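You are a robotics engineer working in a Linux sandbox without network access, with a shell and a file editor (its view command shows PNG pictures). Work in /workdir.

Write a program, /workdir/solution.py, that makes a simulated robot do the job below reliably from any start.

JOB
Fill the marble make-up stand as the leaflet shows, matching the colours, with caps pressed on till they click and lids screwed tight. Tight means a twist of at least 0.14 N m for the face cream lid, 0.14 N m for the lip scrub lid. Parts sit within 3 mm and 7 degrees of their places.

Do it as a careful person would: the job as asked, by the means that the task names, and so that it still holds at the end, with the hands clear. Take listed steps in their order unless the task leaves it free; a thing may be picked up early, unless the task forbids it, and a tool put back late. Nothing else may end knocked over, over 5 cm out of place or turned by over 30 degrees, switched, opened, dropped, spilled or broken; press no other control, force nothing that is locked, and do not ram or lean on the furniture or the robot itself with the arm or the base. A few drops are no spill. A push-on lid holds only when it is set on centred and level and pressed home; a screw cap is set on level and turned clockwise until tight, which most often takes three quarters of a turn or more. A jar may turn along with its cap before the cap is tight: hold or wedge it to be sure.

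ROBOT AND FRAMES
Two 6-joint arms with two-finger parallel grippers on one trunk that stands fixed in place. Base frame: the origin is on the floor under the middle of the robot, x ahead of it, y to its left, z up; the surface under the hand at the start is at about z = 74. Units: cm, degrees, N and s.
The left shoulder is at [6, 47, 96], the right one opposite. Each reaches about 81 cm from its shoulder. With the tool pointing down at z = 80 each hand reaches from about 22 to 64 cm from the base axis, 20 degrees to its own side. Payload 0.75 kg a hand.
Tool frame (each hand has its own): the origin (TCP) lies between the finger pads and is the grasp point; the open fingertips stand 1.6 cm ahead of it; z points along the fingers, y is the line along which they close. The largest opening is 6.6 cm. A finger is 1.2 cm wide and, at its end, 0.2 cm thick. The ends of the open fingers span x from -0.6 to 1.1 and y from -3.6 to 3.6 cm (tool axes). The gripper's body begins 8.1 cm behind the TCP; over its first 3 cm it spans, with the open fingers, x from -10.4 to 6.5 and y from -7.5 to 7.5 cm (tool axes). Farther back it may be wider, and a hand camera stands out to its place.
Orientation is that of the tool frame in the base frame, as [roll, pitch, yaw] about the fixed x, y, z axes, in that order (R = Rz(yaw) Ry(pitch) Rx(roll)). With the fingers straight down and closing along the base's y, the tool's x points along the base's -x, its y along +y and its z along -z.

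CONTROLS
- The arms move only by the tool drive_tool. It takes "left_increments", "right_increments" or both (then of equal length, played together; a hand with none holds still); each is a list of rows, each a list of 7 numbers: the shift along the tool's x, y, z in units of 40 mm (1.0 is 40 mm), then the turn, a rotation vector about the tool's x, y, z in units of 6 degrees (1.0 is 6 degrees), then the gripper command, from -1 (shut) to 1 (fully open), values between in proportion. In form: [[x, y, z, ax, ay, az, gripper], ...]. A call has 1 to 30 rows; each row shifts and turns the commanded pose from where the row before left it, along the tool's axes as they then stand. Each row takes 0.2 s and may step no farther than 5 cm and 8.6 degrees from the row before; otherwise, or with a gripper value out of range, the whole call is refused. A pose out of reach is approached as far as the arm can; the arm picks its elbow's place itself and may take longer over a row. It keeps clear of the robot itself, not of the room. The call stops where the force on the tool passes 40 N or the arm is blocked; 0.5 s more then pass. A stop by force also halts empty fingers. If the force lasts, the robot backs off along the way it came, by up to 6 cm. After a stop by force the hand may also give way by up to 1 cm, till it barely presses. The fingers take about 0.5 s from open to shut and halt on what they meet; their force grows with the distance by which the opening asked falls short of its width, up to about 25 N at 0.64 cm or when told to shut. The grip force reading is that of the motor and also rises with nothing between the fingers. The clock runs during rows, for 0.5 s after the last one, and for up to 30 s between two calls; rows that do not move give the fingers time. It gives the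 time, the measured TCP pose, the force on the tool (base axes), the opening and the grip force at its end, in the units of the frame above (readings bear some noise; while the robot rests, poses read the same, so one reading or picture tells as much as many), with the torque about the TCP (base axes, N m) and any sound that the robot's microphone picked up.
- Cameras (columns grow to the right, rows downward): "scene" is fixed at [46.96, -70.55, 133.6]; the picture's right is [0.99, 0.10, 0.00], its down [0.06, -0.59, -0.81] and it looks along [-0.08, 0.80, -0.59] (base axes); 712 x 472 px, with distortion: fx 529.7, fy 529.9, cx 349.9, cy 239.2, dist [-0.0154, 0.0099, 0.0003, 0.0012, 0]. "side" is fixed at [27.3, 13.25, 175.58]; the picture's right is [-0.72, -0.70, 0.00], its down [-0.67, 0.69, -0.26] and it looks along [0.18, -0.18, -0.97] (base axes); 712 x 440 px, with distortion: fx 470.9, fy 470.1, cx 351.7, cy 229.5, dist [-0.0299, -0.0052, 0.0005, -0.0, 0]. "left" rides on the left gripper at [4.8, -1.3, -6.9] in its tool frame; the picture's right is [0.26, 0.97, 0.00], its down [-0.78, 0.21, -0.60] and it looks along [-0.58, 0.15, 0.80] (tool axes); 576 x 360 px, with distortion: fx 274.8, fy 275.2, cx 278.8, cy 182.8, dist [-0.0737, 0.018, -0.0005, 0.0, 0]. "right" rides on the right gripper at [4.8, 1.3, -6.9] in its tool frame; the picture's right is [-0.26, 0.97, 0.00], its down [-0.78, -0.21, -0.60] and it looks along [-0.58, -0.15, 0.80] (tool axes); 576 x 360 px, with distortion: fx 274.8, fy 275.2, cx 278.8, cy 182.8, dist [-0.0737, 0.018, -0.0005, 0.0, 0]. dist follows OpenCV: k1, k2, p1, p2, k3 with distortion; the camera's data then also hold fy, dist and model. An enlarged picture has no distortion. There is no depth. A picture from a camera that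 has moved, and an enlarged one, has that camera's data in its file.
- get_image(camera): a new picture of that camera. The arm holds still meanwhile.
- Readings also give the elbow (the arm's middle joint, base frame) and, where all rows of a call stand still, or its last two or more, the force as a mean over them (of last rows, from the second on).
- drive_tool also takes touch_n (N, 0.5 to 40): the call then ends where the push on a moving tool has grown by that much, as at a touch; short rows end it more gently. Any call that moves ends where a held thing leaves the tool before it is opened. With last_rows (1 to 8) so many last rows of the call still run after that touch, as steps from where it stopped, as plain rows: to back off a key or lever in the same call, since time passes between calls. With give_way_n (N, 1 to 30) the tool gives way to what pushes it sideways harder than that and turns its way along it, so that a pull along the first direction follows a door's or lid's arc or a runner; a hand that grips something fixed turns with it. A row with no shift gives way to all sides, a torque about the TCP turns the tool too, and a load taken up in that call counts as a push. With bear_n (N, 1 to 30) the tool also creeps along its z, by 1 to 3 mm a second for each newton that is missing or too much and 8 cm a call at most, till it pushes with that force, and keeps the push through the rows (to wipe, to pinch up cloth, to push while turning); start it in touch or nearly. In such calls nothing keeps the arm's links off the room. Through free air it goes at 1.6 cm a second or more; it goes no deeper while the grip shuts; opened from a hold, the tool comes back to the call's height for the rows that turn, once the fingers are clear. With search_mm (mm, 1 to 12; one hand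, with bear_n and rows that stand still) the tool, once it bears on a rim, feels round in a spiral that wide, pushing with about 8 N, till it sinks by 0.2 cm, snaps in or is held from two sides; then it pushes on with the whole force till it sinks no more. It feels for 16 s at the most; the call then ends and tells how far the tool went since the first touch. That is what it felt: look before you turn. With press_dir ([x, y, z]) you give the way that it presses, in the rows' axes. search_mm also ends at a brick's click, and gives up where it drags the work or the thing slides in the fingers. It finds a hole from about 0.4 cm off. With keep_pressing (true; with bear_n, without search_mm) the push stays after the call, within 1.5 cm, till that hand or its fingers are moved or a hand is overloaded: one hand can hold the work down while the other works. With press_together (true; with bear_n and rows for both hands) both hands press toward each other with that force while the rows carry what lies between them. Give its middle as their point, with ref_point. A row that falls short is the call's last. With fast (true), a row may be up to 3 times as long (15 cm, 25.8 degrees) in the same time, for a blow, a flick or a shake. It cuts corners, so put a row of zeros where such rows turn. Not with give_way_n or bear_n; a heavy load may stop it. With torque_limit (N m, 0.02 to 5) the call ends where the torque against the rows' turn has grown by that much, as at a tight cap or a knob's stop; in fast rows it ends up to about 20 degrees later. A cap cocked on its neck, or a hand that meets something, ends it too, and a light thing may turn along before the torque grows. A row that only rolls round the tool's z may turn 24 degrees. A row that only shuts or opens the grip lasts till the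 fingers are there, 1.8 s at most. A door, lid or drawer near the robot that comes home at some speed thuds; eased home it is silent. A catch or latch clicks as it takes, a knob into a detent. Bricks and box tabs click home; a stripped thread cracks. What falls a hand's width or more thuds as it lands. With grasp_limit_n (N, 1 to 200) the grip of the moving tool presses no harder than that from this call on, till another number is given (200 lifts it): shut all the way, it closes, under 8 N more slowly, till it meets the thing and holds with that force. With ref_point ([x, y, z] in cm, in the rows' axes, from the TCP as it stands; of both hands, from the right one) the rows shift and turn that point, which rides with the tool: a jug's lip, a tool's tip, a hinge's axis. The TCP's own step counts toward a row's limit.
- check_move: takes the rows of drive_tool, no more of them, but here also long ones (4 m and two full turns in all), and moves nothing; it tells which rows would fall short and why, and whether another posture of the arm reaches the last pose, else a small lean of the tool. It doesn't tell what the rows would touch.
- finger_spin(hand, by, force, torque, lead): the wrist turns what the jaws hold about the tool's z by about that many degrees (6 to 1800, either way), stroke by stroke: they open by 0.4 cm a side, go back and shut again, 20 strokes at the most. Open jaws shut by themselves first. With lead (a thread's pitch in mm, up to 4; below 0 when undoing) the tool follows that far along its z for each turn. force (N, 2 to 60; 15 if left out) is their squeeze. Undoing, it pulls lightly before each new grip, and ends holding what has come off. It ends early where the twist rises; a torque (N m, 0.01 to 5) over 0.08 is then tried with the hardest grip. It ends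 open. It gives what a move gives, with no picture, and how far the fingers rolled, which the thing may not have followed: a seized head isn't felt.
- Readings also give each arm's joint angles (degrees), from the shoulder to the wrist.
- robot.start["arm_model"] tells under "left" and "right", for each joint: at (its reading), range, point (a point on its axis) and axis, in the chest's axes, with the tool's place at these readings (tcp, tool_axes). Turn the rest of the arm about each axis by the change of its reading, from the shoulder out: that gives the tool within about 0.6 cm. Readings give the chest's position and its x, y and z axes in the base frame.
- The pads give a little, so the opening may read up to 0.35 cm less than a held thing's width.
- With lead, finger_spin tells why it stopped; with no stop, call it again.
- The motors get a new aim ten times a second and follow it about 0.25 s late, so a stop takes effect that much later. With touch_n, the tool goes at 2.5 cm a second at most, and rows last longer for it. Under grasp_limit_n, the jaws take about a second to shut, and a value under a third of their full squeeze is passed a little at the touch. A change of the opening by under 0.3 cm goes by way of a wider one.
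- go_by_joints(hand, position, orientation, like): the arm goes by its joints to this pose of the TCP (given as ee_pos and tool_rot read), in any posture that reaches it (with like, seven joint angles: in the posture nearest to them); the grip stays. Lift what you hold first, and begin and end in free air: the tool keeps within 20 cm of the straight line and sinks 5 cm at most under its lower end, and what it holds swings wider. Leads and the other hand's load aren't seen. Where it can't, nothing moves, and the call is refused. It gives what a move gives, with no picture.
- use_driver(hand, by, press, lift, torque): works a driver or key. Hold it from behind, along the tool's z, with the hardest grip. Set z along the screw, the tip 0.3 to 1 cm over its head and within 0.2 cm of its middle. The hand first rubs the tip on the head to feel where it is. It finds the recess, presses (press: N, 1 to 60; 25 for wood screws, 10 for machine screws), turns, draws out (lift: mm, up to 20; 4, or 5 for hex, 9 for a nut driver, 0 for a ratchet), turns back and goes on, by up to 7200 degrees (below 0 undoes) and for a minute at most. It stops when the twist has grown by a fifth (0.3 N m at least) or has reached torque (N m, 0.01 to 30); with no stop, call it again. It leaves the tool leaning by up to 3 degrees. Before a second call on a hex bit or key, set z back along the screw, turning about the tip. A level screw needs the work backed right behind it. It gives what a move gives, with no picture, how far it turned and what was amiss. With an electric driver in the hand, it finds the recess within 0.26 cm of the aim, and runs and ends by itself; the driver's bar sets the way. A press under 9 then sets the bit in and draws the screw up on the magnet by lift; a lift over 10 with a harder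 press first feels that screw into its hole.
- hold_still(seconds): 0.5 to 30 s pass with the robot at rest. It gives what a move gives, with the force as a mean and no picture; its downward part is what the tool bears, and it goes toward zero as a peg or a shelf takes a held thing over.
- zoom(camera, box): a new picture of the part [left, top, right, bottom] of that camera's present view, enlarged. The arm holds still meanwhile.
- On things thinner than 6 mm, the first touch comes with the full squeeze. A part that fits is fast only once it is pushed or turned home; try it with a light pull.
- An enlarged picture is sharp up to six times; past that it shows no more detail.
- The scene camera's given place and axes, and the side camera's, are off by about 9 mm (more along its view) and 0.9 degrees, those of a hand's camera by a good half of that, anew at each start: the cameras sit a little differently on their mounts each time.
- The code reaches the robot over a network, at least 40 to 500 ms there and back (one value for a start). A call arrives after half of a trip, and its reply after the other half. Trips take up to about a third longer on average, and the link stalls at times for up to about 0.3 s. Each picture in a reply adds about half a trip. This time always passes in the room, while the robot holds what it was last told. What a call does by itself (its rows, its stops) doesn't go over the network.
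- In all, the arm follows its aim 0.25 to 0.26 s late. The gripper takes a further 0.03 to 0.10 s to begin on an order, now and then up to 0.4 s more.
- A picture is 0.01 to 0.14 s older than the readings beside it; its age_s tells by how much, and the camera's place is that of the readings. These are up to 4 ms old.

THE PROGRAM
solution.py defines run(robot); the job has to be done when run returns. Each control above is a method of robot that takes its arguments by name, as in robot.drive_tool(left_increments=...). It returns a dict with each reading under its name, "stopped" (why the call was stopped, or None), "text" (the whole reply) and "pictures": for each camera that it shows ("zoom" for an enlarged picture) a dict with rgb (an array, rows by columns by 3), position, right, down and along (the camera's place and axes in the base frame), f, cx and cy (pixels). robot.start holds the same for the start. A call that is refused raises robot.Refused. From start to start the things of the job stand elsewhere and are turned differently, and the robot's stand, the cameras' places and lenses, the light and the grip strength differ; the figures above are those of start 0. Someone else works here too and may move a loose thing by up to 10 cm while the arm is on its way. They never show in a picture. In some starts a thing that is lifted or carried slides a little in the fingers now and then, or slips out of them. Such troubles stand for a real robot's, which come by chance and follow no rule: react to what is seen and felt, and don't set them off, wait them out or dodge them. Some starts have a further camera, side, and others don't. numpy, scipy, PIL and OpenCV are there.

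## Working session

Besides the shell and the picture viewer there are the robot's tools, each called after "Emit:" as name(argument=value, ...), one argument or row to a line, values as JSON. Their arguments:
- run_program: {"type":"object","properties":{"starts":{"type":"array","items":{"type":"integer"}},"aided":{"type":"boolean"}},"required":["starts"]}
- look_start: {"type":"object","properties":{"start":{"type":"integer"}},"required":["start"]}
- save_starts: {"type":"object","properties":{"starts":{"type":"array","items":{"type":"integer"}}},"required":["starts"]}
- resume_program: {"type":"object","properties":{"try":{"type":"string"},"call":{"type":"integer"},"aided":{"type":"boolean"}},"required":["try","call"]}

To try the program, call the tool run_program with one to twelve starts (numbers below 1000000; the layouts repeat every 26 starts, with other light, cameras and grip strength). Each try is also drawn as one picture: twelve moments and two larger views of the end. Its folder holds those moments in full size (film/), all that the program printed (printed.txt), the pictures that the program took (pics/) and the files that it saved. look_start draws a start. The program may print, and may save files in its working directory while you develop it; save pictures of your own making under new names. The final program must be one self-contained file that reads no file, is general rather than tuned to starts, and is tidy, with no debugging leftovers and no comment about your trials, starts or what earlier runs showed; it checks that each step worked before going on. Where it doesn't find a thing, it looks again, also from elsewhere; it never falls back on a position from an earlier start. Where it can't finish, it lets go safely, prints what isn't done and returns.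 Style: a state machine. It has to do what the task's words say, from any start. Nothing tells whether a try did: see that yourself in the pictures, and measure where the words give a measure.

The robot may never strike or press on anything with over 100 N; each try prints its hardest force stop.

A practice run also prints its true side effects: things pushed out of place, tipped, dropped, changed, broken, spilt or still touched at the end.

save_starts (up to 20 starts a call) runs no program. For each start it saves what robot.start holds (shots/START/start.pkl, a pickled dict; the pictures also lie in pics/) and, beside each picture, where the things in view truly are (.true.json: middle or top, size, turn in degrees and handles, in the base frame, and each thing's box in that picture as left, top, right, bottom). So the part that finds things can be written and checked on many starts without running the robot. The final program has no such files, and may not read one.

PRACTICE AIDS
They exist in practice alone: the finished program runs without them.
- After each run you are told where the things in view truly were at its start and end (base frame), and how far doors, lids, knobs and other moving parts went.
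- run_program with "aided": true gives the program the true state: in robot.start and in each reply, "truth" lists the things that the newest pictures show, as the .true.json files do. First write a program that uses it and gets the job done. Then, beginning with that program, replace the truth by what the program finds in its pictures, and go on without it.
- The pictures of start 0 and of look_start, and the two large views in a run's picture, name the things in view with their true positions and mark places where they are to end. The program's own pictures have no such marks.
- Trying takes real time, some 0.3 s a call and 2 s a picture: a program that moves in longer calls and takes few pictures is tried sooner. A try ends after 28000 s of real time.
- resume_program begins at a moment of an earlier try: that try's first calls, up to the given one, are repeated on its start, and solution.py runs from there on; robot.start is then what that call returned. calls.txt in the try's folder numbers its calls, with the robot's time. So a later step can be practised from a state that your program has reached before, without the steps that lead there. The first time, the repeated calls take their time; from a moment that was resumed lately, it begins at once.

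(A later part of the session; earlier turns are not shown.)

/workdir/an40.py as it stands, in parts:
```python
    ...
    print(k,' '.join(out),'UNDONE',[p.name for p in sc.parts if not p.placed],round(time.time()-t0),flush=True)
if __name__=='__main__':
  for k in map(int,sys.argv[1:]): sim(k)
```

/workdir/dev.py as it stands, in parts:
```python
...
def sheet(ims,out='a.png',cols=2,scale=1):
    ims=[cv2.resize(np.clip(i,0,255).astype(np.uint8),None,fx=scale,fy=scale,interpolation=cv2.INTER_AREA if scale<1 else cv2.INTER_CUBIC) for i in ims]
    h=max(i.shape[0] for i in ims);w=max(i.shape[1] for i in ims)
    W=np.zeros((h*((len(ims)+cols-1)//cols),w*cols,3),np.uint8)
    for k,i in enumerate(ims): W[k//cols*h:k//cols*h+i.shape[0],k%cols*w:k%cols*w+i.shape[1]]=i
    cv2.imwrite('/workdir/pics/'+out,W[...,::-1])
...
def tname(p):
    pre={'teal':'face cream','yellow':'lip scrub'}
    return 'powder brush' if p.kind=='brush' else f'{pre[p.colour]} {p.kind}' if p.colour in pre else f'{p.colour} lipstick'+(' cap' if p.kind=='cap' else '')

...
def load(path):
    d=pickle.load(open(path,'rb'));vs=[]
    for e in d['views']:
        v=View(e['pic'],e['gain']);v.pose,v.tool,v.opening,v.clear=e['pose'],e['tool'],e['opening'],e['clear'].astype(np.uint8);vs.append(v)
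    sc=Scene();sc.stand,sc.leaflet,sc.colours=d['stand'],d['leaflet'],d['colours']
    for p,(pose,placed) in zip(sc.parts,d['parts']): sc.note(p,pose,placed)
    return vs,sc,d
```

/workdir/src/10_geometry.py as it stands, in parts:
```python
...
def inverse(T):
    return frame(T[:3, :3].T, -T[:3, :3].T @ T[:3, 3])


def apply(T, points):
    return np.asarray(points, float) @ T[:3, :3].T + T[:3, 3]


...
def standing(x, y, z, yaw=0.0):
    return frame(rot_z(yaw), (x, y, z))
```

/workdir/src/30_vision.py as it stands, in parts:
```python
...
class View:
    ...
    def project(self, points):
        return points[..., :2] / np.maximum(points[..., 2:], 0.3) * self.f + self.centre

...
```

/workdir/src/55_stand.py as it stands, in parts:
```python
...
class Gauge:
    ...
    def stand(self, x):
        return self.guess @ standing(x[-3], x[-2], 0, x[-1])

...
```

Emit:
run_program(
  starts=[0,2,4,7,9,10,11,12],
  aided=true,
)

```text
start 0: the program ran to its end; ended at 1065 s after 437 calls; force stops 0; side effects: none; picture: runs/017_start0/film.png
truly, at the start (base frame, cm): marble make-up stand middle [52.9, 5.9, 75.5], turned -91.0 degrees; red lipstick middle [51.1, 24.5, 77.2], turned -82.0 degrees; orange lipstick middle [45.9, 38.1, 77.2], turned -74.0 degrees; pink lipstick middle [46.2, 25.4, 77.2], turned -76.0 degrees; purple lipstick middle [51.9, 34.8, 77.2], turned -117.0 degrees; brown lipstick middle [38.4, 29.7, 77.2], turned -88.0 degrees; face cream pot middle [67.5, -19.4, 75.8], turned -56.0 degrees; lip scrub pot middle [60.6, 29.3, 75.8], turned -83.0 degrees; powder brush middle [59.7, -17.6, 78.1], turned -110.0 degrees; red lipstick cap middle [61.2, -24.9, 75.9], turned -61.0 degrees; orange lipstick cap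 middle [42.8, -17.0, 75.9], turned -65.0 degrees; pink lipstick cap middle [43.9, -26.6, 75.9], turned -105.0 degrees; purple lipstick cap middle [37.2, -16.3, 75.9], turned -104.0 degrees; brown lipstick cap middle [49.4, -10.9, 75.9], turned -71.0 degrees; face cream lid middle [57.4, 36.7, 74.7], turned -109.0 degrees; lip scrub lid middle [55.1, -27.8, 74.7], turned -83.0 degrees
truly, at the end (base frame, cm): marble make-up stand middle [52.9, 5.9, 75.5], turned -91.0 degrees; red lipstick middle [53.0, 22.7, 77.2], turned -84.0 degrees; orange lipstick middle [45.9, 38.1, 77.2], turned -74.0 degrees; pink lipstick middle [46.2, 25.4, 77.2], turned -76.0 degrees; purple lipstick middle [51.9, 34.8, 77.2], turned -117.0 degrees; brown lipstick middle [35.2, 24.6, 75.0], turned -66.0 degrees; face cream pot middle [67.5, -19.4, 75.8], turned -56.0 degrees; lip scrub pot middle [61.6, 31.6, 76.1], turned 92.0 degrees; powder brush middle [55.3, -14.6, 75.4], turned -92.0 degrees; red lipstick cap middle [61.2, -24.9, 75.9], turned -61.0 degrees; orange lipstick cap middle [38.3, -26.4, 75.0], turned -25.0 degrees; pink lipstick cap middle [48.7, -1.3, 77.3], turned 4.0 degrees; purple lipstick cap middle [37.2, -16.3, 75.9], turned -104.0 degrees; brown lipstick cap middle [49.4, -10.8, 75.0], turned -55.0 degrees; face cream lid middle [57.8, 23.9, 74.7], turned -90.0 degrees; lip scrub lid middle [53.2, -28.6, 74.7], turned -81.0 degrees

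start 2: the program ran to its end; ended at 945 s after 420 calls; force stops 0; side effects: none; picture: runs/017_start2/film.png
truly, at the start (base frame, cm): marble make-up stand middle [52.3, 2.9, 75.5], turned -107.0 degrees; red lipstick middle [54.6, 26.3, 77.2], turned -77.0 degrees; orange lipstick middle [41.8, 38.8, 77.2], turned -117.0 degrees; pink lipstick middle [36.0, 15.8, 77.2], turned -96.0 degrees; purple lipstick middle [41.6, 23.8, 77.2], turned -92.0 degrees; brown lipstick middle [47.2, 24.7, 77.2], turned -85.0 degrees; face cream pot middle [60.7, -19.3, 75.8], turned -85.0 degrees; lip scrub pot middle [61.0, 27.5, 75.8], turned -125.0 degrees; powder brush middle [67.3, -4.3, 78.1], turned -117.0 degrees; red lipstick cap middle [51.5, -20.5, 75.9], turned -110.0 degrees; orange lipstick cap middle [36.6, -13.3, 75.9], turned -112.0 degrees; pink lipstick cap middle [52.1, -26.6, 75.9], turned -64.0 degrees; purple lipstick cap middle [46.1, -20.3, 75.9], turned -88.0 degrees; brown lipstick cap middle [50.2, -15.7, 75.9], turned -72.0 degrees; face cream lid middle [52.3, 35.0, 74.7], turned -96.0 degrees; lip scrub lid middle [66.9, -26.0, 74.7], turned -82.0 degrees
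truly, at the end (base frame, cm): marble make-up stand middle [52.3, 2.9, 75.5], turned -107.0 degrees; red lipstick middle [56.6, 29.6, 75.0], turned 5.0 degrees; orange lipstick middle [41.8, 38.8, 77.2], turned -117.0 degrees; pink lipstick middle [33.9, 14.8, 77.2], turned -122.0 degrees; purple lipstick middle [43.1, 17.2, 75.0], turned 151.0 degrees; brown lipstick middle [47.2, 24.7, 77.2], turned -85.0 degrees; face cream pot middle [52.4, -10.1, 78.8], turned -76.0 degrees; lip scrub pot middle [61.0, 27.5, 75.8], turned -125.0 degrees; powder brush middle [72.3, -5.1, 75.4], turned -179.0 degrees; red lipstick cap middle [37.6, -9.6, 75.0], turned 73.0 degrees; orange lipstick cap middle [44.0, -8.3, 78.9], turned -103.0 degrees; pink lipstick cap middle [52.1, -26.6, 75.9], turned -64.0 degrees; purple lipstick cap middle [48.1, -17.6, 75.0], turned -37.0 degrees; brown lipstick cap middle [50.3, -15.6, 75.9], turned -73.0 degrees; face cream lid middle [45.7, 11.1, 76.0], turned 74.0 degrees; lip scrub lid middle [62.5, -12.1, 74.7], turned -138.0 degrees

start 4: the program ran to its end; ended at 1025 s after 388 calls; force stops 0; side effects: none; picture: runs/017_start4/film.png
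truly, at the start (base frame, cm): marble make-up stand middle [52.2, 2.9, 75.5], turned -106.0 degrees; red lipstick middle [42.1, 26.6, 77.2], turned -67.0 degrees; orange lipstick middle [52.5, 26.5, 77.2], turned -80.0 degrees; pink lipstick middle [34.5, 20.3, 77.2], turned -66.0 degrees; purple lipstick middle [51.3, 21.5, 77.2], turned -96.0 degrees; brown lipstick middle [48.3, 34.8, 77.2], turned -87.0 degrees; face cream pot middle [62.5, -18.8, 75.8], turned -69.0 degrees; lip scrub pot middle [60.7, 27.4, 75.8], turned -83.0 degrees; powder brush middle [71.7, -13.9, 78.1], turned -89.0 degrees; red lipstick cap middle [42.6, -22.3, 75.9], turned -113.0 degrees; orange lipstick cap middle [36.3, -11.5, 75.9], turned -52.0 degrees; pink lipstick cap middle [42.3, -31.0, 75.9], turned -109.0 degrees; purple lipstick cap middle [48.8, -16.2, 75.9], turned -117.0 degrees; brown lipstick cap middle [54.2, -15.1, 75.9], turned -101.0 degrees; face cream lid middle [57.6, 36.4, 74.7], turned -53.0 degrees; lip scrub lid middle [66.2, -26.4, 74.7], turned -87.0 degrees
truly, at the end (base frame, cm): marble make-up stand middle [52.2, 2.9, 75.5], turned -106.0 degrees; red lipstick middle [42.1, 26.6, 77.2], turned -67.0 degrees; orange lipstick middle [52.5, 26.5, 77.2], turned -80.0 degrees; pink lipstick middle [31.6, 29.8, 75.0], turned -144.0 degrees; purple lipstick middle [51.3, 21.5, 77.2], turned -96.0 degrees; brown lipstick middle [48.3, 34.8, 77.2], turned -87.0 degrees; face cream pot middle [49.9, -5.6, 78.8], turned -48.0 degrees; lip scrub pot middle [60.7, 27.4, 75.8], turned -83.0 degrees; powder brush middle [33.3, 25.8, 75.4], turned -94.0 degrees; red lipstick cap middle [39.7, -16.2, 75.0], turned 177.0 degrees; orange lipstick cap middle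 [36.3, -11.5, 75.9], turned -52.0 degrees; pink lipstick cap middle [43.5, -30.2, 75.0], turned 157.0 degrees; purple lipstick cap middle [53.9, -9.4, 78.0], turned -176.0 degrees; brown lipstick cap middle [54.2, -15.1, 75.9], turned -101.0 degrees; face cream lid middle [55.3, 19.9, 74.7], turned -32.0 degrees; lip scrub lid middle [72.7, -35.4, 74.7], turned 93.0 degrees

start 7: the program ran to its end; ended at 1261 s after 534 calls; force stops 0; side effects: none; picture: runs/017_start7/film.png
truly, at the start (base frame, cm): marble make-up stand middle [57.2, 7.9, 75.5], turned -84.0 degrees; red lipstick middle [51.9, 25.7, 77.2], turned -98.0 degrees; orange lipstick middle [39.9, 36.9, 77.2], turned -95.0 degrees; pink lipstick middle [56.6, 27.1, 77.2], turned -67.0 degrees; purple lipstick middle [43.6, 25.2, 77.2], turned -104.0 degrees; brown lipstick middle [44.5, 20.7, 77.2], turned -64.0 degrees; face cream pot middle [59.5, -14.2, 75.8], turned -44.0 degrees; lip scrub pot middle [63.6, 27.6, 75.8], turned -125.0 degrees; powder brush middle [68.1, -16.2, 78.1], turned -92.0 degrees; red lipstick cap middle [53.4, -23.0, 75.9], turned -71.0 degrees; orange lipstick cap middle [37.2, -12.8, 75.9], turned -122.0 degrees; pink lipstick cap middle [51.2, -28.8, 75.9], turned -87.0 degrees; purple lipstick cap middle [34.2, -8.8, 75.9], turned -92.0 degrees; brown lipstick cap middle [42.6, -14.4, 75.9], turned -122.0 degrees; face cream lid middle [53.6, 37.8, 74.7], turned -123.0 degrees; lip scrub lid middle [57.7, -30.0, 74.7], turned -88.0 degrees
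truly, at the end (base frame, cm): marble make-up stand middle [57.2, 7.9, 75.5], turned -84.0 degrees; red lipstick middle [48.5, 23.3, 75.0], turned -59.0 degrees; orange lipstick middle [51.1, 32.8, 75.0], turned 19.0 degrees; pink lipstick middle [57.2, 27.0, 77.2], turned -71.0 degrees; purple lipstick middle [43.7, 24.9, 77.2], turned -103.0 degrees; brown lipstick middle [41.0, 15.9, 75.0], turned -90.0 degrees; face cream pot middle [59.5, -14.2, 75.8], turned -45.0 degrees; lip scrub pot middle [60.1, 21.6, 78.8], turned -131.0 degrees; powder brush middle [73.3, -2.1, 77.5], turned -97.0 degrees; red lipstick cap middle [53.4, -23.0, 75.9], turned -71.0 degrees; orange lipstick cap middle [37.2, -12.8, 75.9], turned -122.0 degrees; pink lipstick cap middle [42.3, -13.7, 75.0], turned -12.0 degrees; purple lipstick cap middle [44.0, -4.4, 75.0], turned -130.0 degrees; brown lipstick cap middle [45.9, -22.6, 75.0], turned 164.0 degrees; face cream lid middle [39.4, 32.2, 74.7], turned -162.0 degrees; lip scrub lid middle [58.0, -9.3, 74.7], turned 113.0 degrees

start 9: the program ran to its end; ended at 960 s after 420 calls; force stops 0; side effects: none; picture: runs/017_start9/film.png
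truly, at the start (base frame, cm): marble make-up stand middle [51.7, 6.6, 75.5], turned -111.0 degrees; red lipstick middle [51.7, 25.2, 77.2], turned -114.0 degrees; orange lipstick middle [46.2, 36.0, 77.2], turned -70.0 degrees; pink lipstick middle [38.9, 25.4, 77.2], turned -79.0 degrees; purple lipstick middle [45.0, 27.1, 77.2], turned -101.0 degrees; brown lipstick middle [42.3, 31.9, 77.2], turned -87.0 degrees; face cream pot middle [59.7, -14.4, 75.8], turned -85.0 degrees; lip scrub pot middle [60.9, 28.7, 75.8], turned -99.0 degrees; powder brush middle [67.3, -17.4, 78.1], turned -96.0 degrees; red lipstick cap middle [53.4, -22.0, 75.9], turned -68.0 degrees; orange lipstick cap middle [34.1, -10.1, 75.9], turned -62.0 degrees; pink lipstick cap middle [49.6, -29.4, 75.9], turned -97.0 degrees; purple lipstick cap middle [44.8, -21.4, 75.9], turned -124.0 degrees; brown lipstick cap middle [53.6, -12.1, 75.9], turned -55.0 degrees; face cream lid middle [60.1, 37.9, 74.7], turned -103.0 degrees; lip scrub lid middle [65.0, -25.4, 74.7], turned -84.0 degrees
truly, at the end (base frame, cm): marble make-up stand middle [51.7, 6.6, 75.5], turned -111.0 degrees; red lipstick middle [54.0, 28.1, 75.0], turned -171.0 degrees; orange lipstick middle [57.2, 15.4, 80.2], turned -20.0 degrees; pink lipstick middle [38.9, 25.4, 77.2], turned -79.0 degrees; purple lipstick middle [45.0, 27.1, 77.2], turned -101.0 degrees; brown lipstick middle [42.3, 31.9, 77.2], turned -87.0 degrees; face cream pot middle [59.7, -14.4, 75.8], turned -85.0 degrees; lip scrub pot middle [59.8, 26.3, 75.8], turned -100.0 degrees; powder brush middle [52.7, 7.5, 78.4], turned -121.0 degrees; red lipstick cap middle [53.4, -22.0, 75.9], turned -68.0 degrees; orange lipstick cap middle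 [49.4, 0.7, 78.9], turned -38.0 degrees; pink lipstick cap middle [49.6, -29.4, 75.9], turned -97.0 degrees; purple lipstick cap middle [52.5, -2.0, 78.9], turned -52.0 degrees; brown lipstick cap middle [53.0, -7.9, 78.9], turned -45.0 degrees; face cream lid middle [59.7, 34.8, 74.7], turned -104.0 degrees; lip scrub lid middle [50.8, -5.3, 77.7], turned 25.0 degrees

start 10: the program ran to its end; ended at 1068 s after 421 calls; force stops 0; side effects: none; picture: runs/017_start10/film.png
truly, at the start (base frame, cm): marble make-up stand middle [57.9, 6.1, 75.5], turned -99.0 degrees; red lipstick middle [45.3, 16.2, 77.2], turned -105.0 degrees; orange lipstick middle [41.0, 26.5, 77.2], turned -85.0 degrees; pink lipstick middle [38.7, 15.8, 77.2], turned -60.0 degrees; purple lipstick middle [46.4, 27.7, 77.2], turned -76.0 degrees; brown lipstick middle [38.1, 31.2, 77.2], turned -79.0 degrees; face cream pot middle [61.9, -16.0, 75.8], turned -107.0 degrees; lip scrub pot middle [67.1, 30.0, 75.8], turned -86.0 degrees; powder brush middle [70.2, -12.3, 78.1], turned -70.0 degrees; red lipstick cap middle [60.7, -22.4, 75.9], turned -85.0 degrees; orange lipstick cap middle [40.2, -12.1, 75.9], turned -115.0 degrees; pink lipstick cap middle [41.2, -16.9, 75.9], turned -99.0 degrees; purple lipstick cap middle [51.5, -19.0, 75.9], turned -92.0 degrees; brown lipstick cap middle [40.2, -3.4, 75.9], turned -60.0 degrees; face cream lid middle [56.4, 28.7, 74.7], turned -127.0 degrees; lip scrub lid middle [60.7, -28.1, 74.7], turned -108.0 degrees
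truly, at the end (base frame, cm): marble make-up stand middle [57.9, 6.1, 75.5], turned -99.0 degrees; red lipstick middle [45.3, 16.2, 77.2], turned -105.0 degrees; orange lipstick middle [41.0, 26.5, 77.2], turned -85.0 degrees; pink lipstick middle [38.7, 15.8, 77.2], turned -60.0 degrees; purple lipstick middle [48.0, 32.4, 75.0], turned 14.0 degrees; brown lipstick middle [39.4, 24.7, 75.0], turned 9.0 degrees; face cream pot middle [62.0, -16.0, 75.8], turned -107.0 degrees; lip scrub pot middle [66.7, 29.1, 75.8], turned -86.0 degrees; powder brush middle [69.5, -18.2, 75.4], turned -15.0 degrees; red lipstick cap middle [40.0, 4.2, 75.0], turned -150.0 degrees; orange lipstick cap middle [38.8, -10.1, 75.0], turned -142.0 degrees; pink lipstick cap middle [41.2, -16.9, 75.9], turned -99.0 degrees; purple lipstick cap middle [53.8, -16.8, 75.0], turned -31.0 degrees; brown lipstick cap middle [40.2, -3.4, 75.9], turned -60.0 degrees; face cream lid middle [56.2, 14.7, 77.2], turned -93.0 degrees; lip scrub lid middle [57.6, -14.9, 74.7], turned 62.0 degrees

start 11: the program ran to its end; ended at 988 s after 388 calls; force stops 0; side effects: none; picture: runs/017_start11/film.png
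truly, at the start (base frame, cm): marble make-up stand middle [55.9, 5.1, 75.5], turned -97.0 degrees; red lipstick middle [51.8, 22.8, 77.2], turned -88.0 degrees; orange lipstick middle [52.2, 36.5, 77.2], turned -79.0 degrees; pink lipstick middle [38.5, 18.9, 77.2], turned -89.0 degrees; purple lipstick middle [46.9, 23.0, 77.2], turned -115.0 degrees; brown lipstick middle [37.7, 28.8, 77.2], turned -100.0 degrees; face cream pot middle [66.7, -19.3, 75.8], turned -74.0 degrees; lip scrub pot middle [65.1, 27.2, 75.8], turned -122.0 degrees; powder brush middle [60.7, -15.0, 78.1], turned -79.0 degrees; red lipstick cap middle [58.7, -22.3, 75.9], turned -70.0 degrees; orange lipstick cap middle [41.2, -11.8, 75.9], turned -99.0 degrees; pink lipstick cap middle [47.3, -15.3, 75.9], turned -90.0 degrees; purple lipstick cap middle [36.5, -18.3, 75.9], turned -63.0 degrees; brown lipstick cap middle [40.7, -4.3, 75.9], turned -54.0 degrees; face cream lid middle [54.2, 30.2, 74.7], turned -63.0 degrees; lip scrub lid middle [63.8, -29.8, 74.7], turned -63.0 degrees
truly, at the end (base frame, cm): marble make-up stand middle [55.9, 5.1, 75.5], turned -97.0 degrees; red lipstick middle [53.0, 22.3, 75.0], turned 37.0 degrees; orange lipstick middle [47.5, 34.7, 75.0], turned -88.0 degrees; pink lipstick middle [38.5, 18.9, 77.2], turned -89.0 degrees; purple lipstick middle [46.9, 23.0, 77.2], turned -115.0 degrees; brown lipstick middle [37.7, 28.8, 77.2], turned -100.0 degrees; face cream pot middle [66.7, -19.3, 75.8], turned -74.0 degrees; lip scrub pot middle [65.1, 27.2, 75.8], turned -122.0 degrees; powder brush middle [58.7, -13.1, 75.4], turned -25.0 degrees; red lipstick cap middle [45.7, -4.9, 75.9], turned -24.0 degrees; orange lipstick cap middle [41.2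, -11.3, 75.9], turned -99.0 degrees; pink lipstick cap middle [44.7, -8.6, 75.0], turned -16.0 degrees; purple lipstick cap middle [36.5, -18.3, 75.9], turned -63.0 degrees; brown lipstick cap middle [40.7, -4.3, 75.9], turned -54.0 degrees; face cream lid middle [56.1, 26.9, 74.7], turned 17.0 degrees; lip scrub lid middle [62.0, -20.0, 74.7], turned -53.0 degrees

start 12: the program ran to its end; ended at 1069 s after 452 calls; force stops 0; side effects: none; picture: runs/017_start12/film.png
truly, at the start (base frame, cm): marble make-up stand middle [55.6, 5.2, 75.5], turned -97.0 degrees; red lipstick middle [51.2, 23.8, 77.2], turned -70.0 degrees; orange lipstick middle [60.6, 40.5, 77.2], turned -92.0 degrees; pink lipstick middle [55.8, 24.0, 77.2], turned -53.0 degrees; purple lipstick middle [42.8, 30.0, 77.2], turned -61.0 degrees; brown lipstick middle [41.1, 22.6, 77.2], turned -91.0 degrees; face cream pot middle [60.6, -19.4, 75.8], turned -86.0 degrees; lip scrub pot middle [63.2, 27.3, 75.8], turned -118.0 degrees; powder brush middle [71.6, -14.5, 78.1], turned -90.0 degrees; red lipstick cap middle [52.5, -23.4, 75.9], turned -106.0 degrees; orange lipstick cap middle [41.4, -11.6, 75.9], turned -51.0 degrees; pink lipstick cap middle [48.3, -29.3, 75.9], turned -105.0 degrees; purple lipstick cap middle [48.1, -15.5, 75.9], turned -128.0 degrees; brown lipstick cap middle [53.1, -13.3, 75.9], turned -117.0 degrees; face cream lid middle [53.2, 30.9, 74.7], turned -52.0 degrees; lip scrub lid middle [57.4, -26.8, 74.7], turned -96.0 degrees
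truly, at the end (base frame, cm): marble make-up stand middle [55.6, 5.2, 75.5], turned -97.0 degrees; red lipstick middle [51.2, 23.8, 77.2], turned -70.0 degrees; orange lipstick middle [57.6, 23.1, 75.0], turned -60.0 degrees; pink lipstick middle [55.8, 24.0, 77.2], turned -54.0 degrees; purple lipstick middle [42.8, 30.0, 77.2], turned -61.0 degrees; brown lipstick middle [35.8, 21.8, 75.0], turned -86.0 degrees; face cream pot middle [31.6, -3.9, 76.1], turned -86.0 degrees; lip scrub pot middle [63.2, 27.3, 75.8], turned -118.0 degrees; powder brush middle [69.9, -11.3, 75.4], turned -144.0 degrees; red lipstick cap middle [46.1, -13.3, 75.0], turned -148.0 degrees; orange lipstick cap middle [41.4, -11.6, 75.9], turned -51.0 degrees; pink lipstick cap middle [56.4, 0.4, 78.0], turned -47.0 degrees; purple lipstick cap middle [48.1, -15.5, 75.9], turned -128.0 degrees; brown lipstick cap middle [51.7, -14.8, 75.0], turned -59.0 degrees; face cream lid middle [51.7, 30.8, 74.7], turned -47.0 degrees; lip scrub lid middle [39.2, -23.8, 74.7], turned -66.0 degrees
```

```bash
cd /workdir; sed -n '2p;4p;6p;10p;20p' /tmp/mon.txt; head -1 runs/017_start0/printed.txt; for k in 0 2 7; do grep PICK runs/017_start$k/printed.txt | grep real | sed -n '1p;$p' | cut -c1-60; done; cat > /tmp/t.py <<'E'
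import pickle,glob
for f in sorted(glob.glob('/workdir/runs/017_*/drop*.pkl')):
    d=pickle.load(open(f,'rb'));n=d['name'];w=n.split()
    tn={'teal':'face cream','yellow':'lip scrub'}.get(w[0],w[0]+' lipstick')+' '+w[-1] if n!='brush' else 'powder brush'
    t=d['truth'].get(tn.replace('lipstick lipstick','lipstick'))
    print(f[23:25].strip('/'),f[-6:-4],n,len(d['views']),t and (t['centre'][2],t['tilt']),end=' | ')
E
python3 /tmp/t.py; echo; grep -h '!!' runs/017_*/printed.txt | grep -v INJECTED | cut -c1-150
```

```text
numpy loaded before: True 1 1 2
== t=198.6 real=262 cpu=22 mem=341 PICK orange cap at [ 42.8
== t=974.7 real=1115 cpu=49 mem=341 PICK brush at [ 59.7 -17
== t=190.1 real=254 cpu=21 mem=341 PICK red cap at [ 52.  -2
== t=859.8 real=1000 cpu=48 mem=341 PICK brush at [67.6 -3.7
== t=181.1 real=248 cpu=18 mem=341 PICK brown cap at [ 42.5 
== t=1161.3 real=1371 cpu=65 mem=341 PICK brush at [ 68.  -1
0 01 orange cap 4 (75.0, 90) | 0 02 brown cap 4 (75.0, 90) | 0 03 pink cap 4 (77.3, 109) | 0 04 teal lid 4 (74.7, 0) | 0 05 yellow lid 4 (74.7, 0) | 0 06 brown lipstick 4 (75.0, 90) | 0 07 red lipstick 4 (77.2, 0) | 0 08 yellow pot 4 (76.1, 90) | 0 09 brush 4 (75.4, 85) | 10 01 red cap 4 (75.0, 90) | 10 02 purple cap 4 (75.0, 90) | 10 03 orange cap 4 (75.0, 90) | 10 04 teal lid 4 (77.2, 21) | 10 05 yellow lid 4 (74.7, 180) | 10 06 brown lipstick 4 (75.0, 90) | 10 07 purple lipstick 4 (75.0, 90) | 10 08 yellow pot 4 (75.8, 0) | 10 09 brush 4 (75.4, 85) | 11 01 red cap 4 (75.9, 0) | 11 02 pink cap 4 (75.0, 90) | 11 03 orange cap 4 (75.9, 0) | 11 04 teal lid 4 (74.7, 180) | 11 05 yellow lid 4 (74.7, 0) | 11 06 orange lipstick 4 (75.0, 90) | 11 07 red lipstick 4 (75.0, 90) | 11 08 brush 4 (75.4, 85) | 12 01 brown cap 4 (75.0, 90) | 12 02 red cap 4 (75.0, 90) | 12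 03 pink cap 4 (78.0, 90) | 12 04 teal lid 4 (74.7, 0) | 12 05 yellow lid 4 (74.7, 180) | 12 06 brown lipstick 4 (75.0, 90) | 12 07 orange lipstick 4 (75.0, 90) | 12 08 teal pot 4 (76.1, 90) | 12 09 brush 4 (75.4, 85) | 2 01 red cap 4 (75.0, 90) | 2 02 purple cap 4 (75.0, 90) | 2 03 orange cap 4 (78.9, 0) | 2 04 teal lid 4 (76.0, 90) | 2 05 yellow lid 4 (74.7, 180) | 2 06 red lipstick 4 (75.0, 90) | 2 07 purple lipstick 4 (75.0, 90) | 2 08 teal pot 4 (78.8, 0) | 2 09 brush 4 (75.4, 85) | 4 01 red cap 4 (75.0, 90) | 4 02 purple cap 4 (78.0, 89) | 4 03 pink cap 4 (75.0, 90) | 4 04 teal lid 4 (74.7, 0) | 4 05 yellow lid 3 (74.7, 180) | 4 06 pink lipstick 4 (75.0, 90) | 4 07 teal pot 4 (78.8, 0) | 4 08 brush 4 (75.4, 85) | 7 01 brown cap 4 (75.0, 90) | 7 02 purple cap 4 (75.0, 90) | 7 03 pink cap 4 (75.0, 90) | 7 04 teal lid 4 (74.7, 180) | 7 05 yellow lid 4 (74.7, 180) | 7 06 brown lipstick 4 (75.0, 90) | 7 07 orange lipstick 4 (75.0, 90) | 7 08 yellow pot 4 (78.8, 0) | 7 09 brush 4 (77.5, 133) | 9 01 orange cap 4 (78.9, 0) | 9 02 purple cap 4 (78.9, 0) | 9 03 brown cap 4 (78.9, 0) | 9 04 teal lid 4 (74.7, 0) | 9 05 yellow lid 4 (77.7, 180) | 9 06 red lipstick 4 (75.0, 90) | 9 07 orange lipstick 4 (80.2, 0) | 9 08 yellow pot 4 (75.8, 0) | 9 09 brush 4 (78.4, 85) | 
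!!  pick, teal lid: it is no longer there
!!  pick, pink cap: it is no longer there
!!  pick, orange lipstick: things around it have been moved
!!  pick, orange lipstick: things around it have been moved
!!  pick, orange lipstick: things around it have been moved
```

```bash
cd /workdir && cat > an41.py <<'E'
from dev import *
def drops(pat='*'):
    for f in sorted(glob.glob(f'/workdir/runs/017_start{pat}/drop*.pkl')):
        vs,sc,d=load(f);p=[p for p in sc.parts if p.name==d['name']][0];t=d['truth'][tname(p)]
        St=d['truth']['marble make-up stand'];off=sc.stand@inverse(standing(*St['centre'][:2],74,radians(St['yaw'])))
        yield f[23:25].strip('/')+'.'+f[-5:-4],vs,sc,p,t,apply(off,t['centre'])
def crop(v,c,r=3.6,size=150,im=None):
    l=apply(inverse(v.pose),c);uv=v.project(l);s=size/(2*r*v.f/l[2])
    M=np.array([[-s,0,size/2+s*uv[0]],[0,-s,size/2+s*uv[1]]])
    return cv2.warpAffine(np.clip(v.rgb*v.gain*1.3,0,255).astype(np.uint8) if im is None else im,M,(size,size),flags=cv2.INTER_CUBIC)
if __name__=='__main__':
    for kind,out in (('cap','a.png'),('lid','b.png')):
        ims=[]
        for n,vs,sc,p,t,c in drops():
            if p.kind==kind:
                row=[crop(v,c,3.2,130) for v in vs[1:]];row+=[row[0]*0]*(3-len(row))
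                cv2.putText(row[0],f"{n} t{t['tilt']}",(2,12),0,.42,(255,255,0));ims+=row
        sheet(ims,out,9)
E
python3 an41.py
```

```text
(no output)
```

View /workdir/pics/a.png

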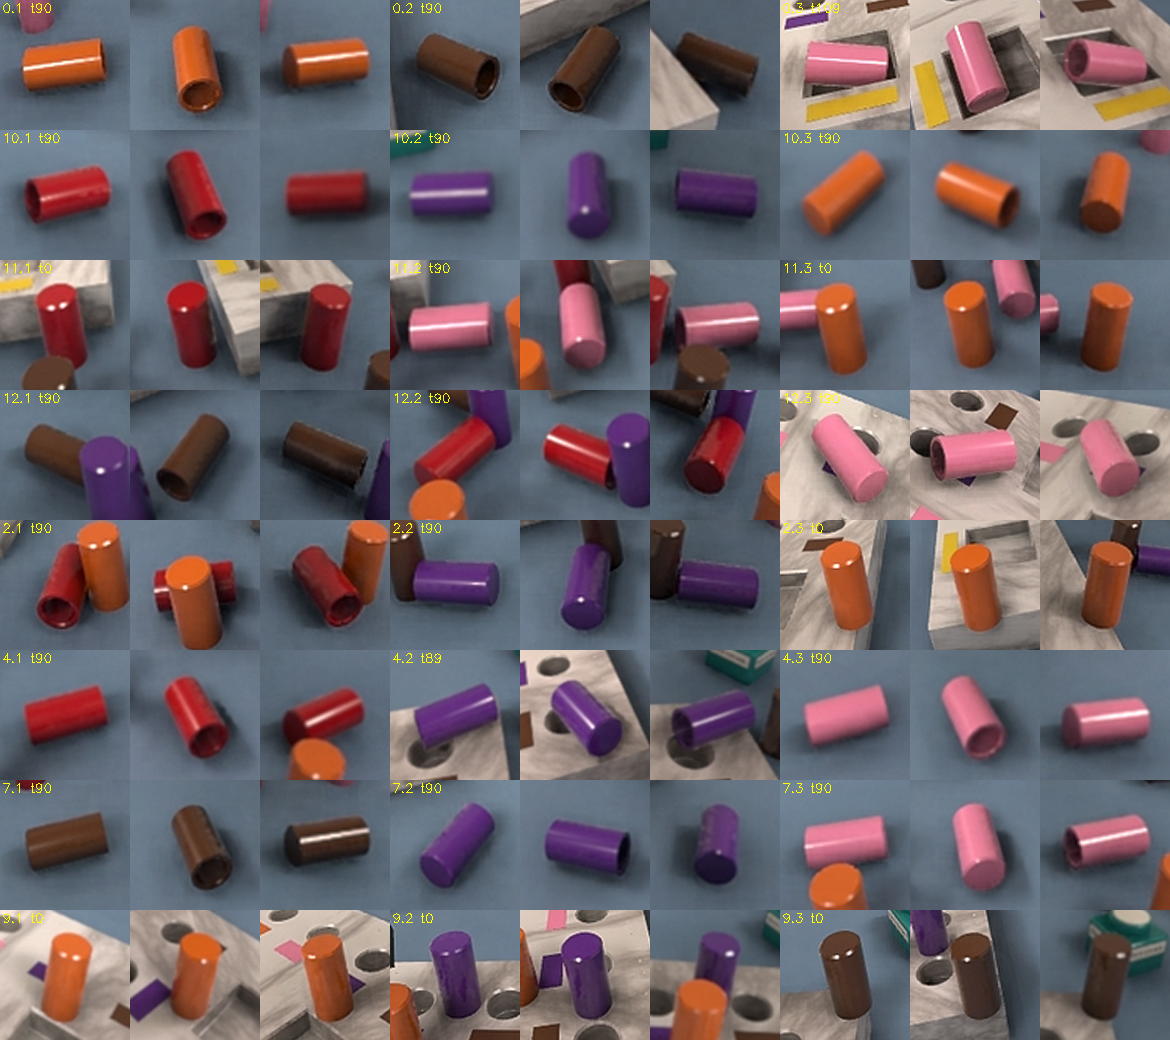

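View /workdir/pics/b.png

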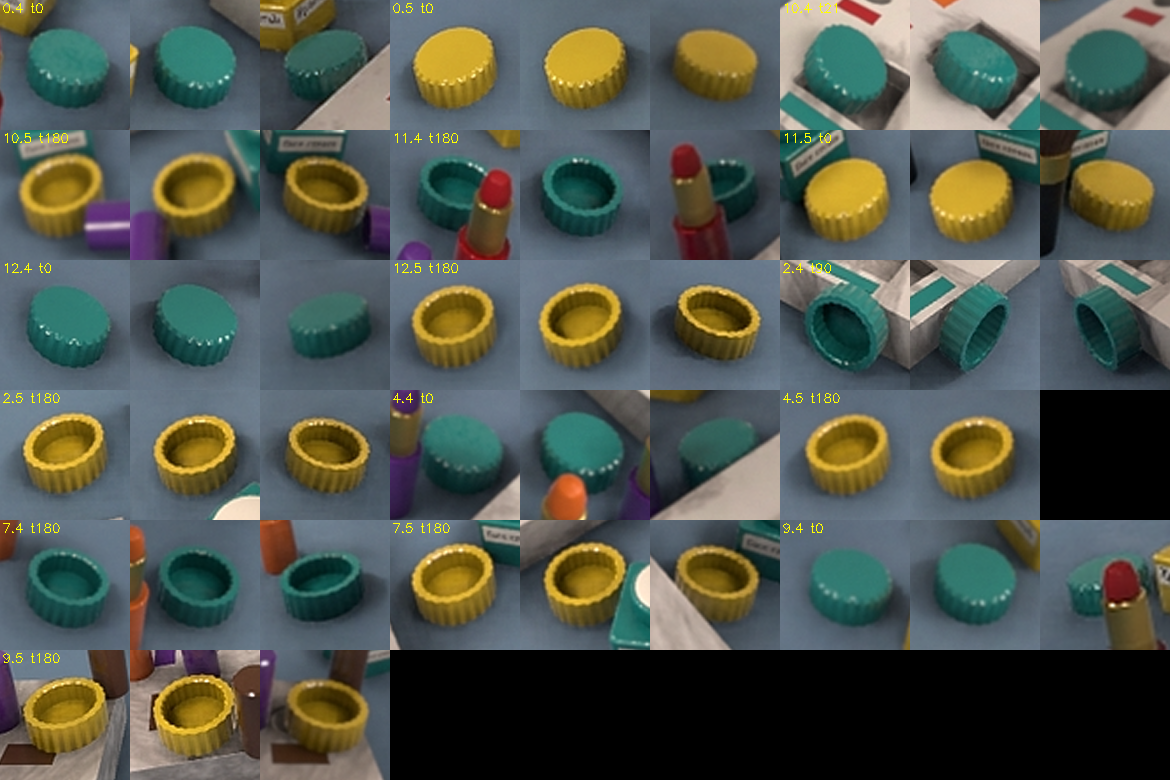

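```bash
cd /workdir && cat > /tmp/t.py <<'E'
import sys;sys.path.insert(0,'/workdir')
from an41 import *
ims=[]
D=[x for x in drops() if x[3].kind in('lipstick','pot','brush')]
for n,vs,sc,p,t,c in sorted(D,key=lambda x:x[3].kind):
    row=[crop(v,c,5.2,150) for v in (vs[0],vs[1] if len(vs)>1 else vs[0])]
    cv2.putText(row[0],f"{n} t{t['tilt']}",(2,12),0,.42,(255,255,0));ims+=row
sheet(ims,'a.png',8)
E
python3 /tmp/t.py; grep -h -A1 DROPPED runs/017_start4/printed.txt | cut -c1-170 | tail -6; grep -E 'MOVED' runs/017_start*/printed.txt | awk '{print}' | cut -c1-170 | sed 's/runs.017_//;s/.printed.txt//' | head -40
```

```text
--
DROPPED teal pot from [45.  -2.8 88.8] {'name': 'face cream pot', 'centre': [49.9, -5.6, 78.8], 'size': [4.2, 4.2, 3.7], 'yaw': -48.0, 'tilt': 0, 'foot_top_z': [77.0, 80.
   later [49.9, -5.6, 78.8] 0
--
DROPPED brush from [48.4  4.  93.2] {'name': 'powder brush', 'centre': [33.3, 25.8, 75.4], 'size': [3.3, 3.3, 8.1], 'yaw': -94.0, 'tilt': 85, 'foot_top_z': [72.9, 78.0]}
   later [33.3, 25.8, 75.4] 85
start0:    ~~ 511.2 PICK MOVED face cream lid [57.4, 36.7, 74.7] -> [62.6, 36.3, 74.7] tilt 0 yaw -110.0 
start0:    ~~ 513.4 RECOVER MOVED face cream lid [62.6, 36.3, 74.7] -> [64.2, 36.1, 74.7] tilt 0 yaw -109.0 
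start10:    ~~ 630.0 CARRY MOVED purple lipstick cap [54.3, -16.8, 75.0] -> [53.8, -16.8, 75.0] tilt 90 yaw -31.0 
start11:    ~~ 844.5 CARRY MOVED face cream lid [56.1, 26.2, 74.7] -> [56.1, 26.9, 74.7] tilt 180 yaw 17.0 
start12:    ~~ 650.9 CARRY MOVED red lipstick cap [46.5, -13.2, 75.0] -> [46.1, -13.3, 75.0] tilt 90 yaw -148.0 
start2:    ~~ 392.3 PICK MOVED red lipstick cap [37.1, -11.1, 75.0] -> [37.6, -9.6, 75.0] tilt 90 yaw 73.0 
start2:    ~~ 484.4 CARRY MOVED red lipstick [54.6, 26.3, 77.2] -> [55.1, 26.2, 77.2] tilt 0 yaw -56.0 
start2:    ~~ 737.2 CARRY MOVED pink lipstick [36.0, 15.8, 77.2] -> [33.9, 14.8, 77.2] tilt 0 yaw -122.0 
start4:    ~~ 953.2 CARRY MOVED pink lipstick [30.7, 29.1, 75.0] -> [31.6, 29.8, 75.0] tilt 90 yaw -144.0 
start7:    ~~ 496.5 CARRY MOVED red lipstick [51.9, 25.7, 77.2] -> [48.5, 23.3, 75.0] tilt 90 yaw -59.0 
start7:    ~~ 496.5 CARRY MOVED pink lipstick [56.6, 27.1, 77.2] -> [57.2, 27.0, 77.2] tilt 0 yaw -71.0 
```

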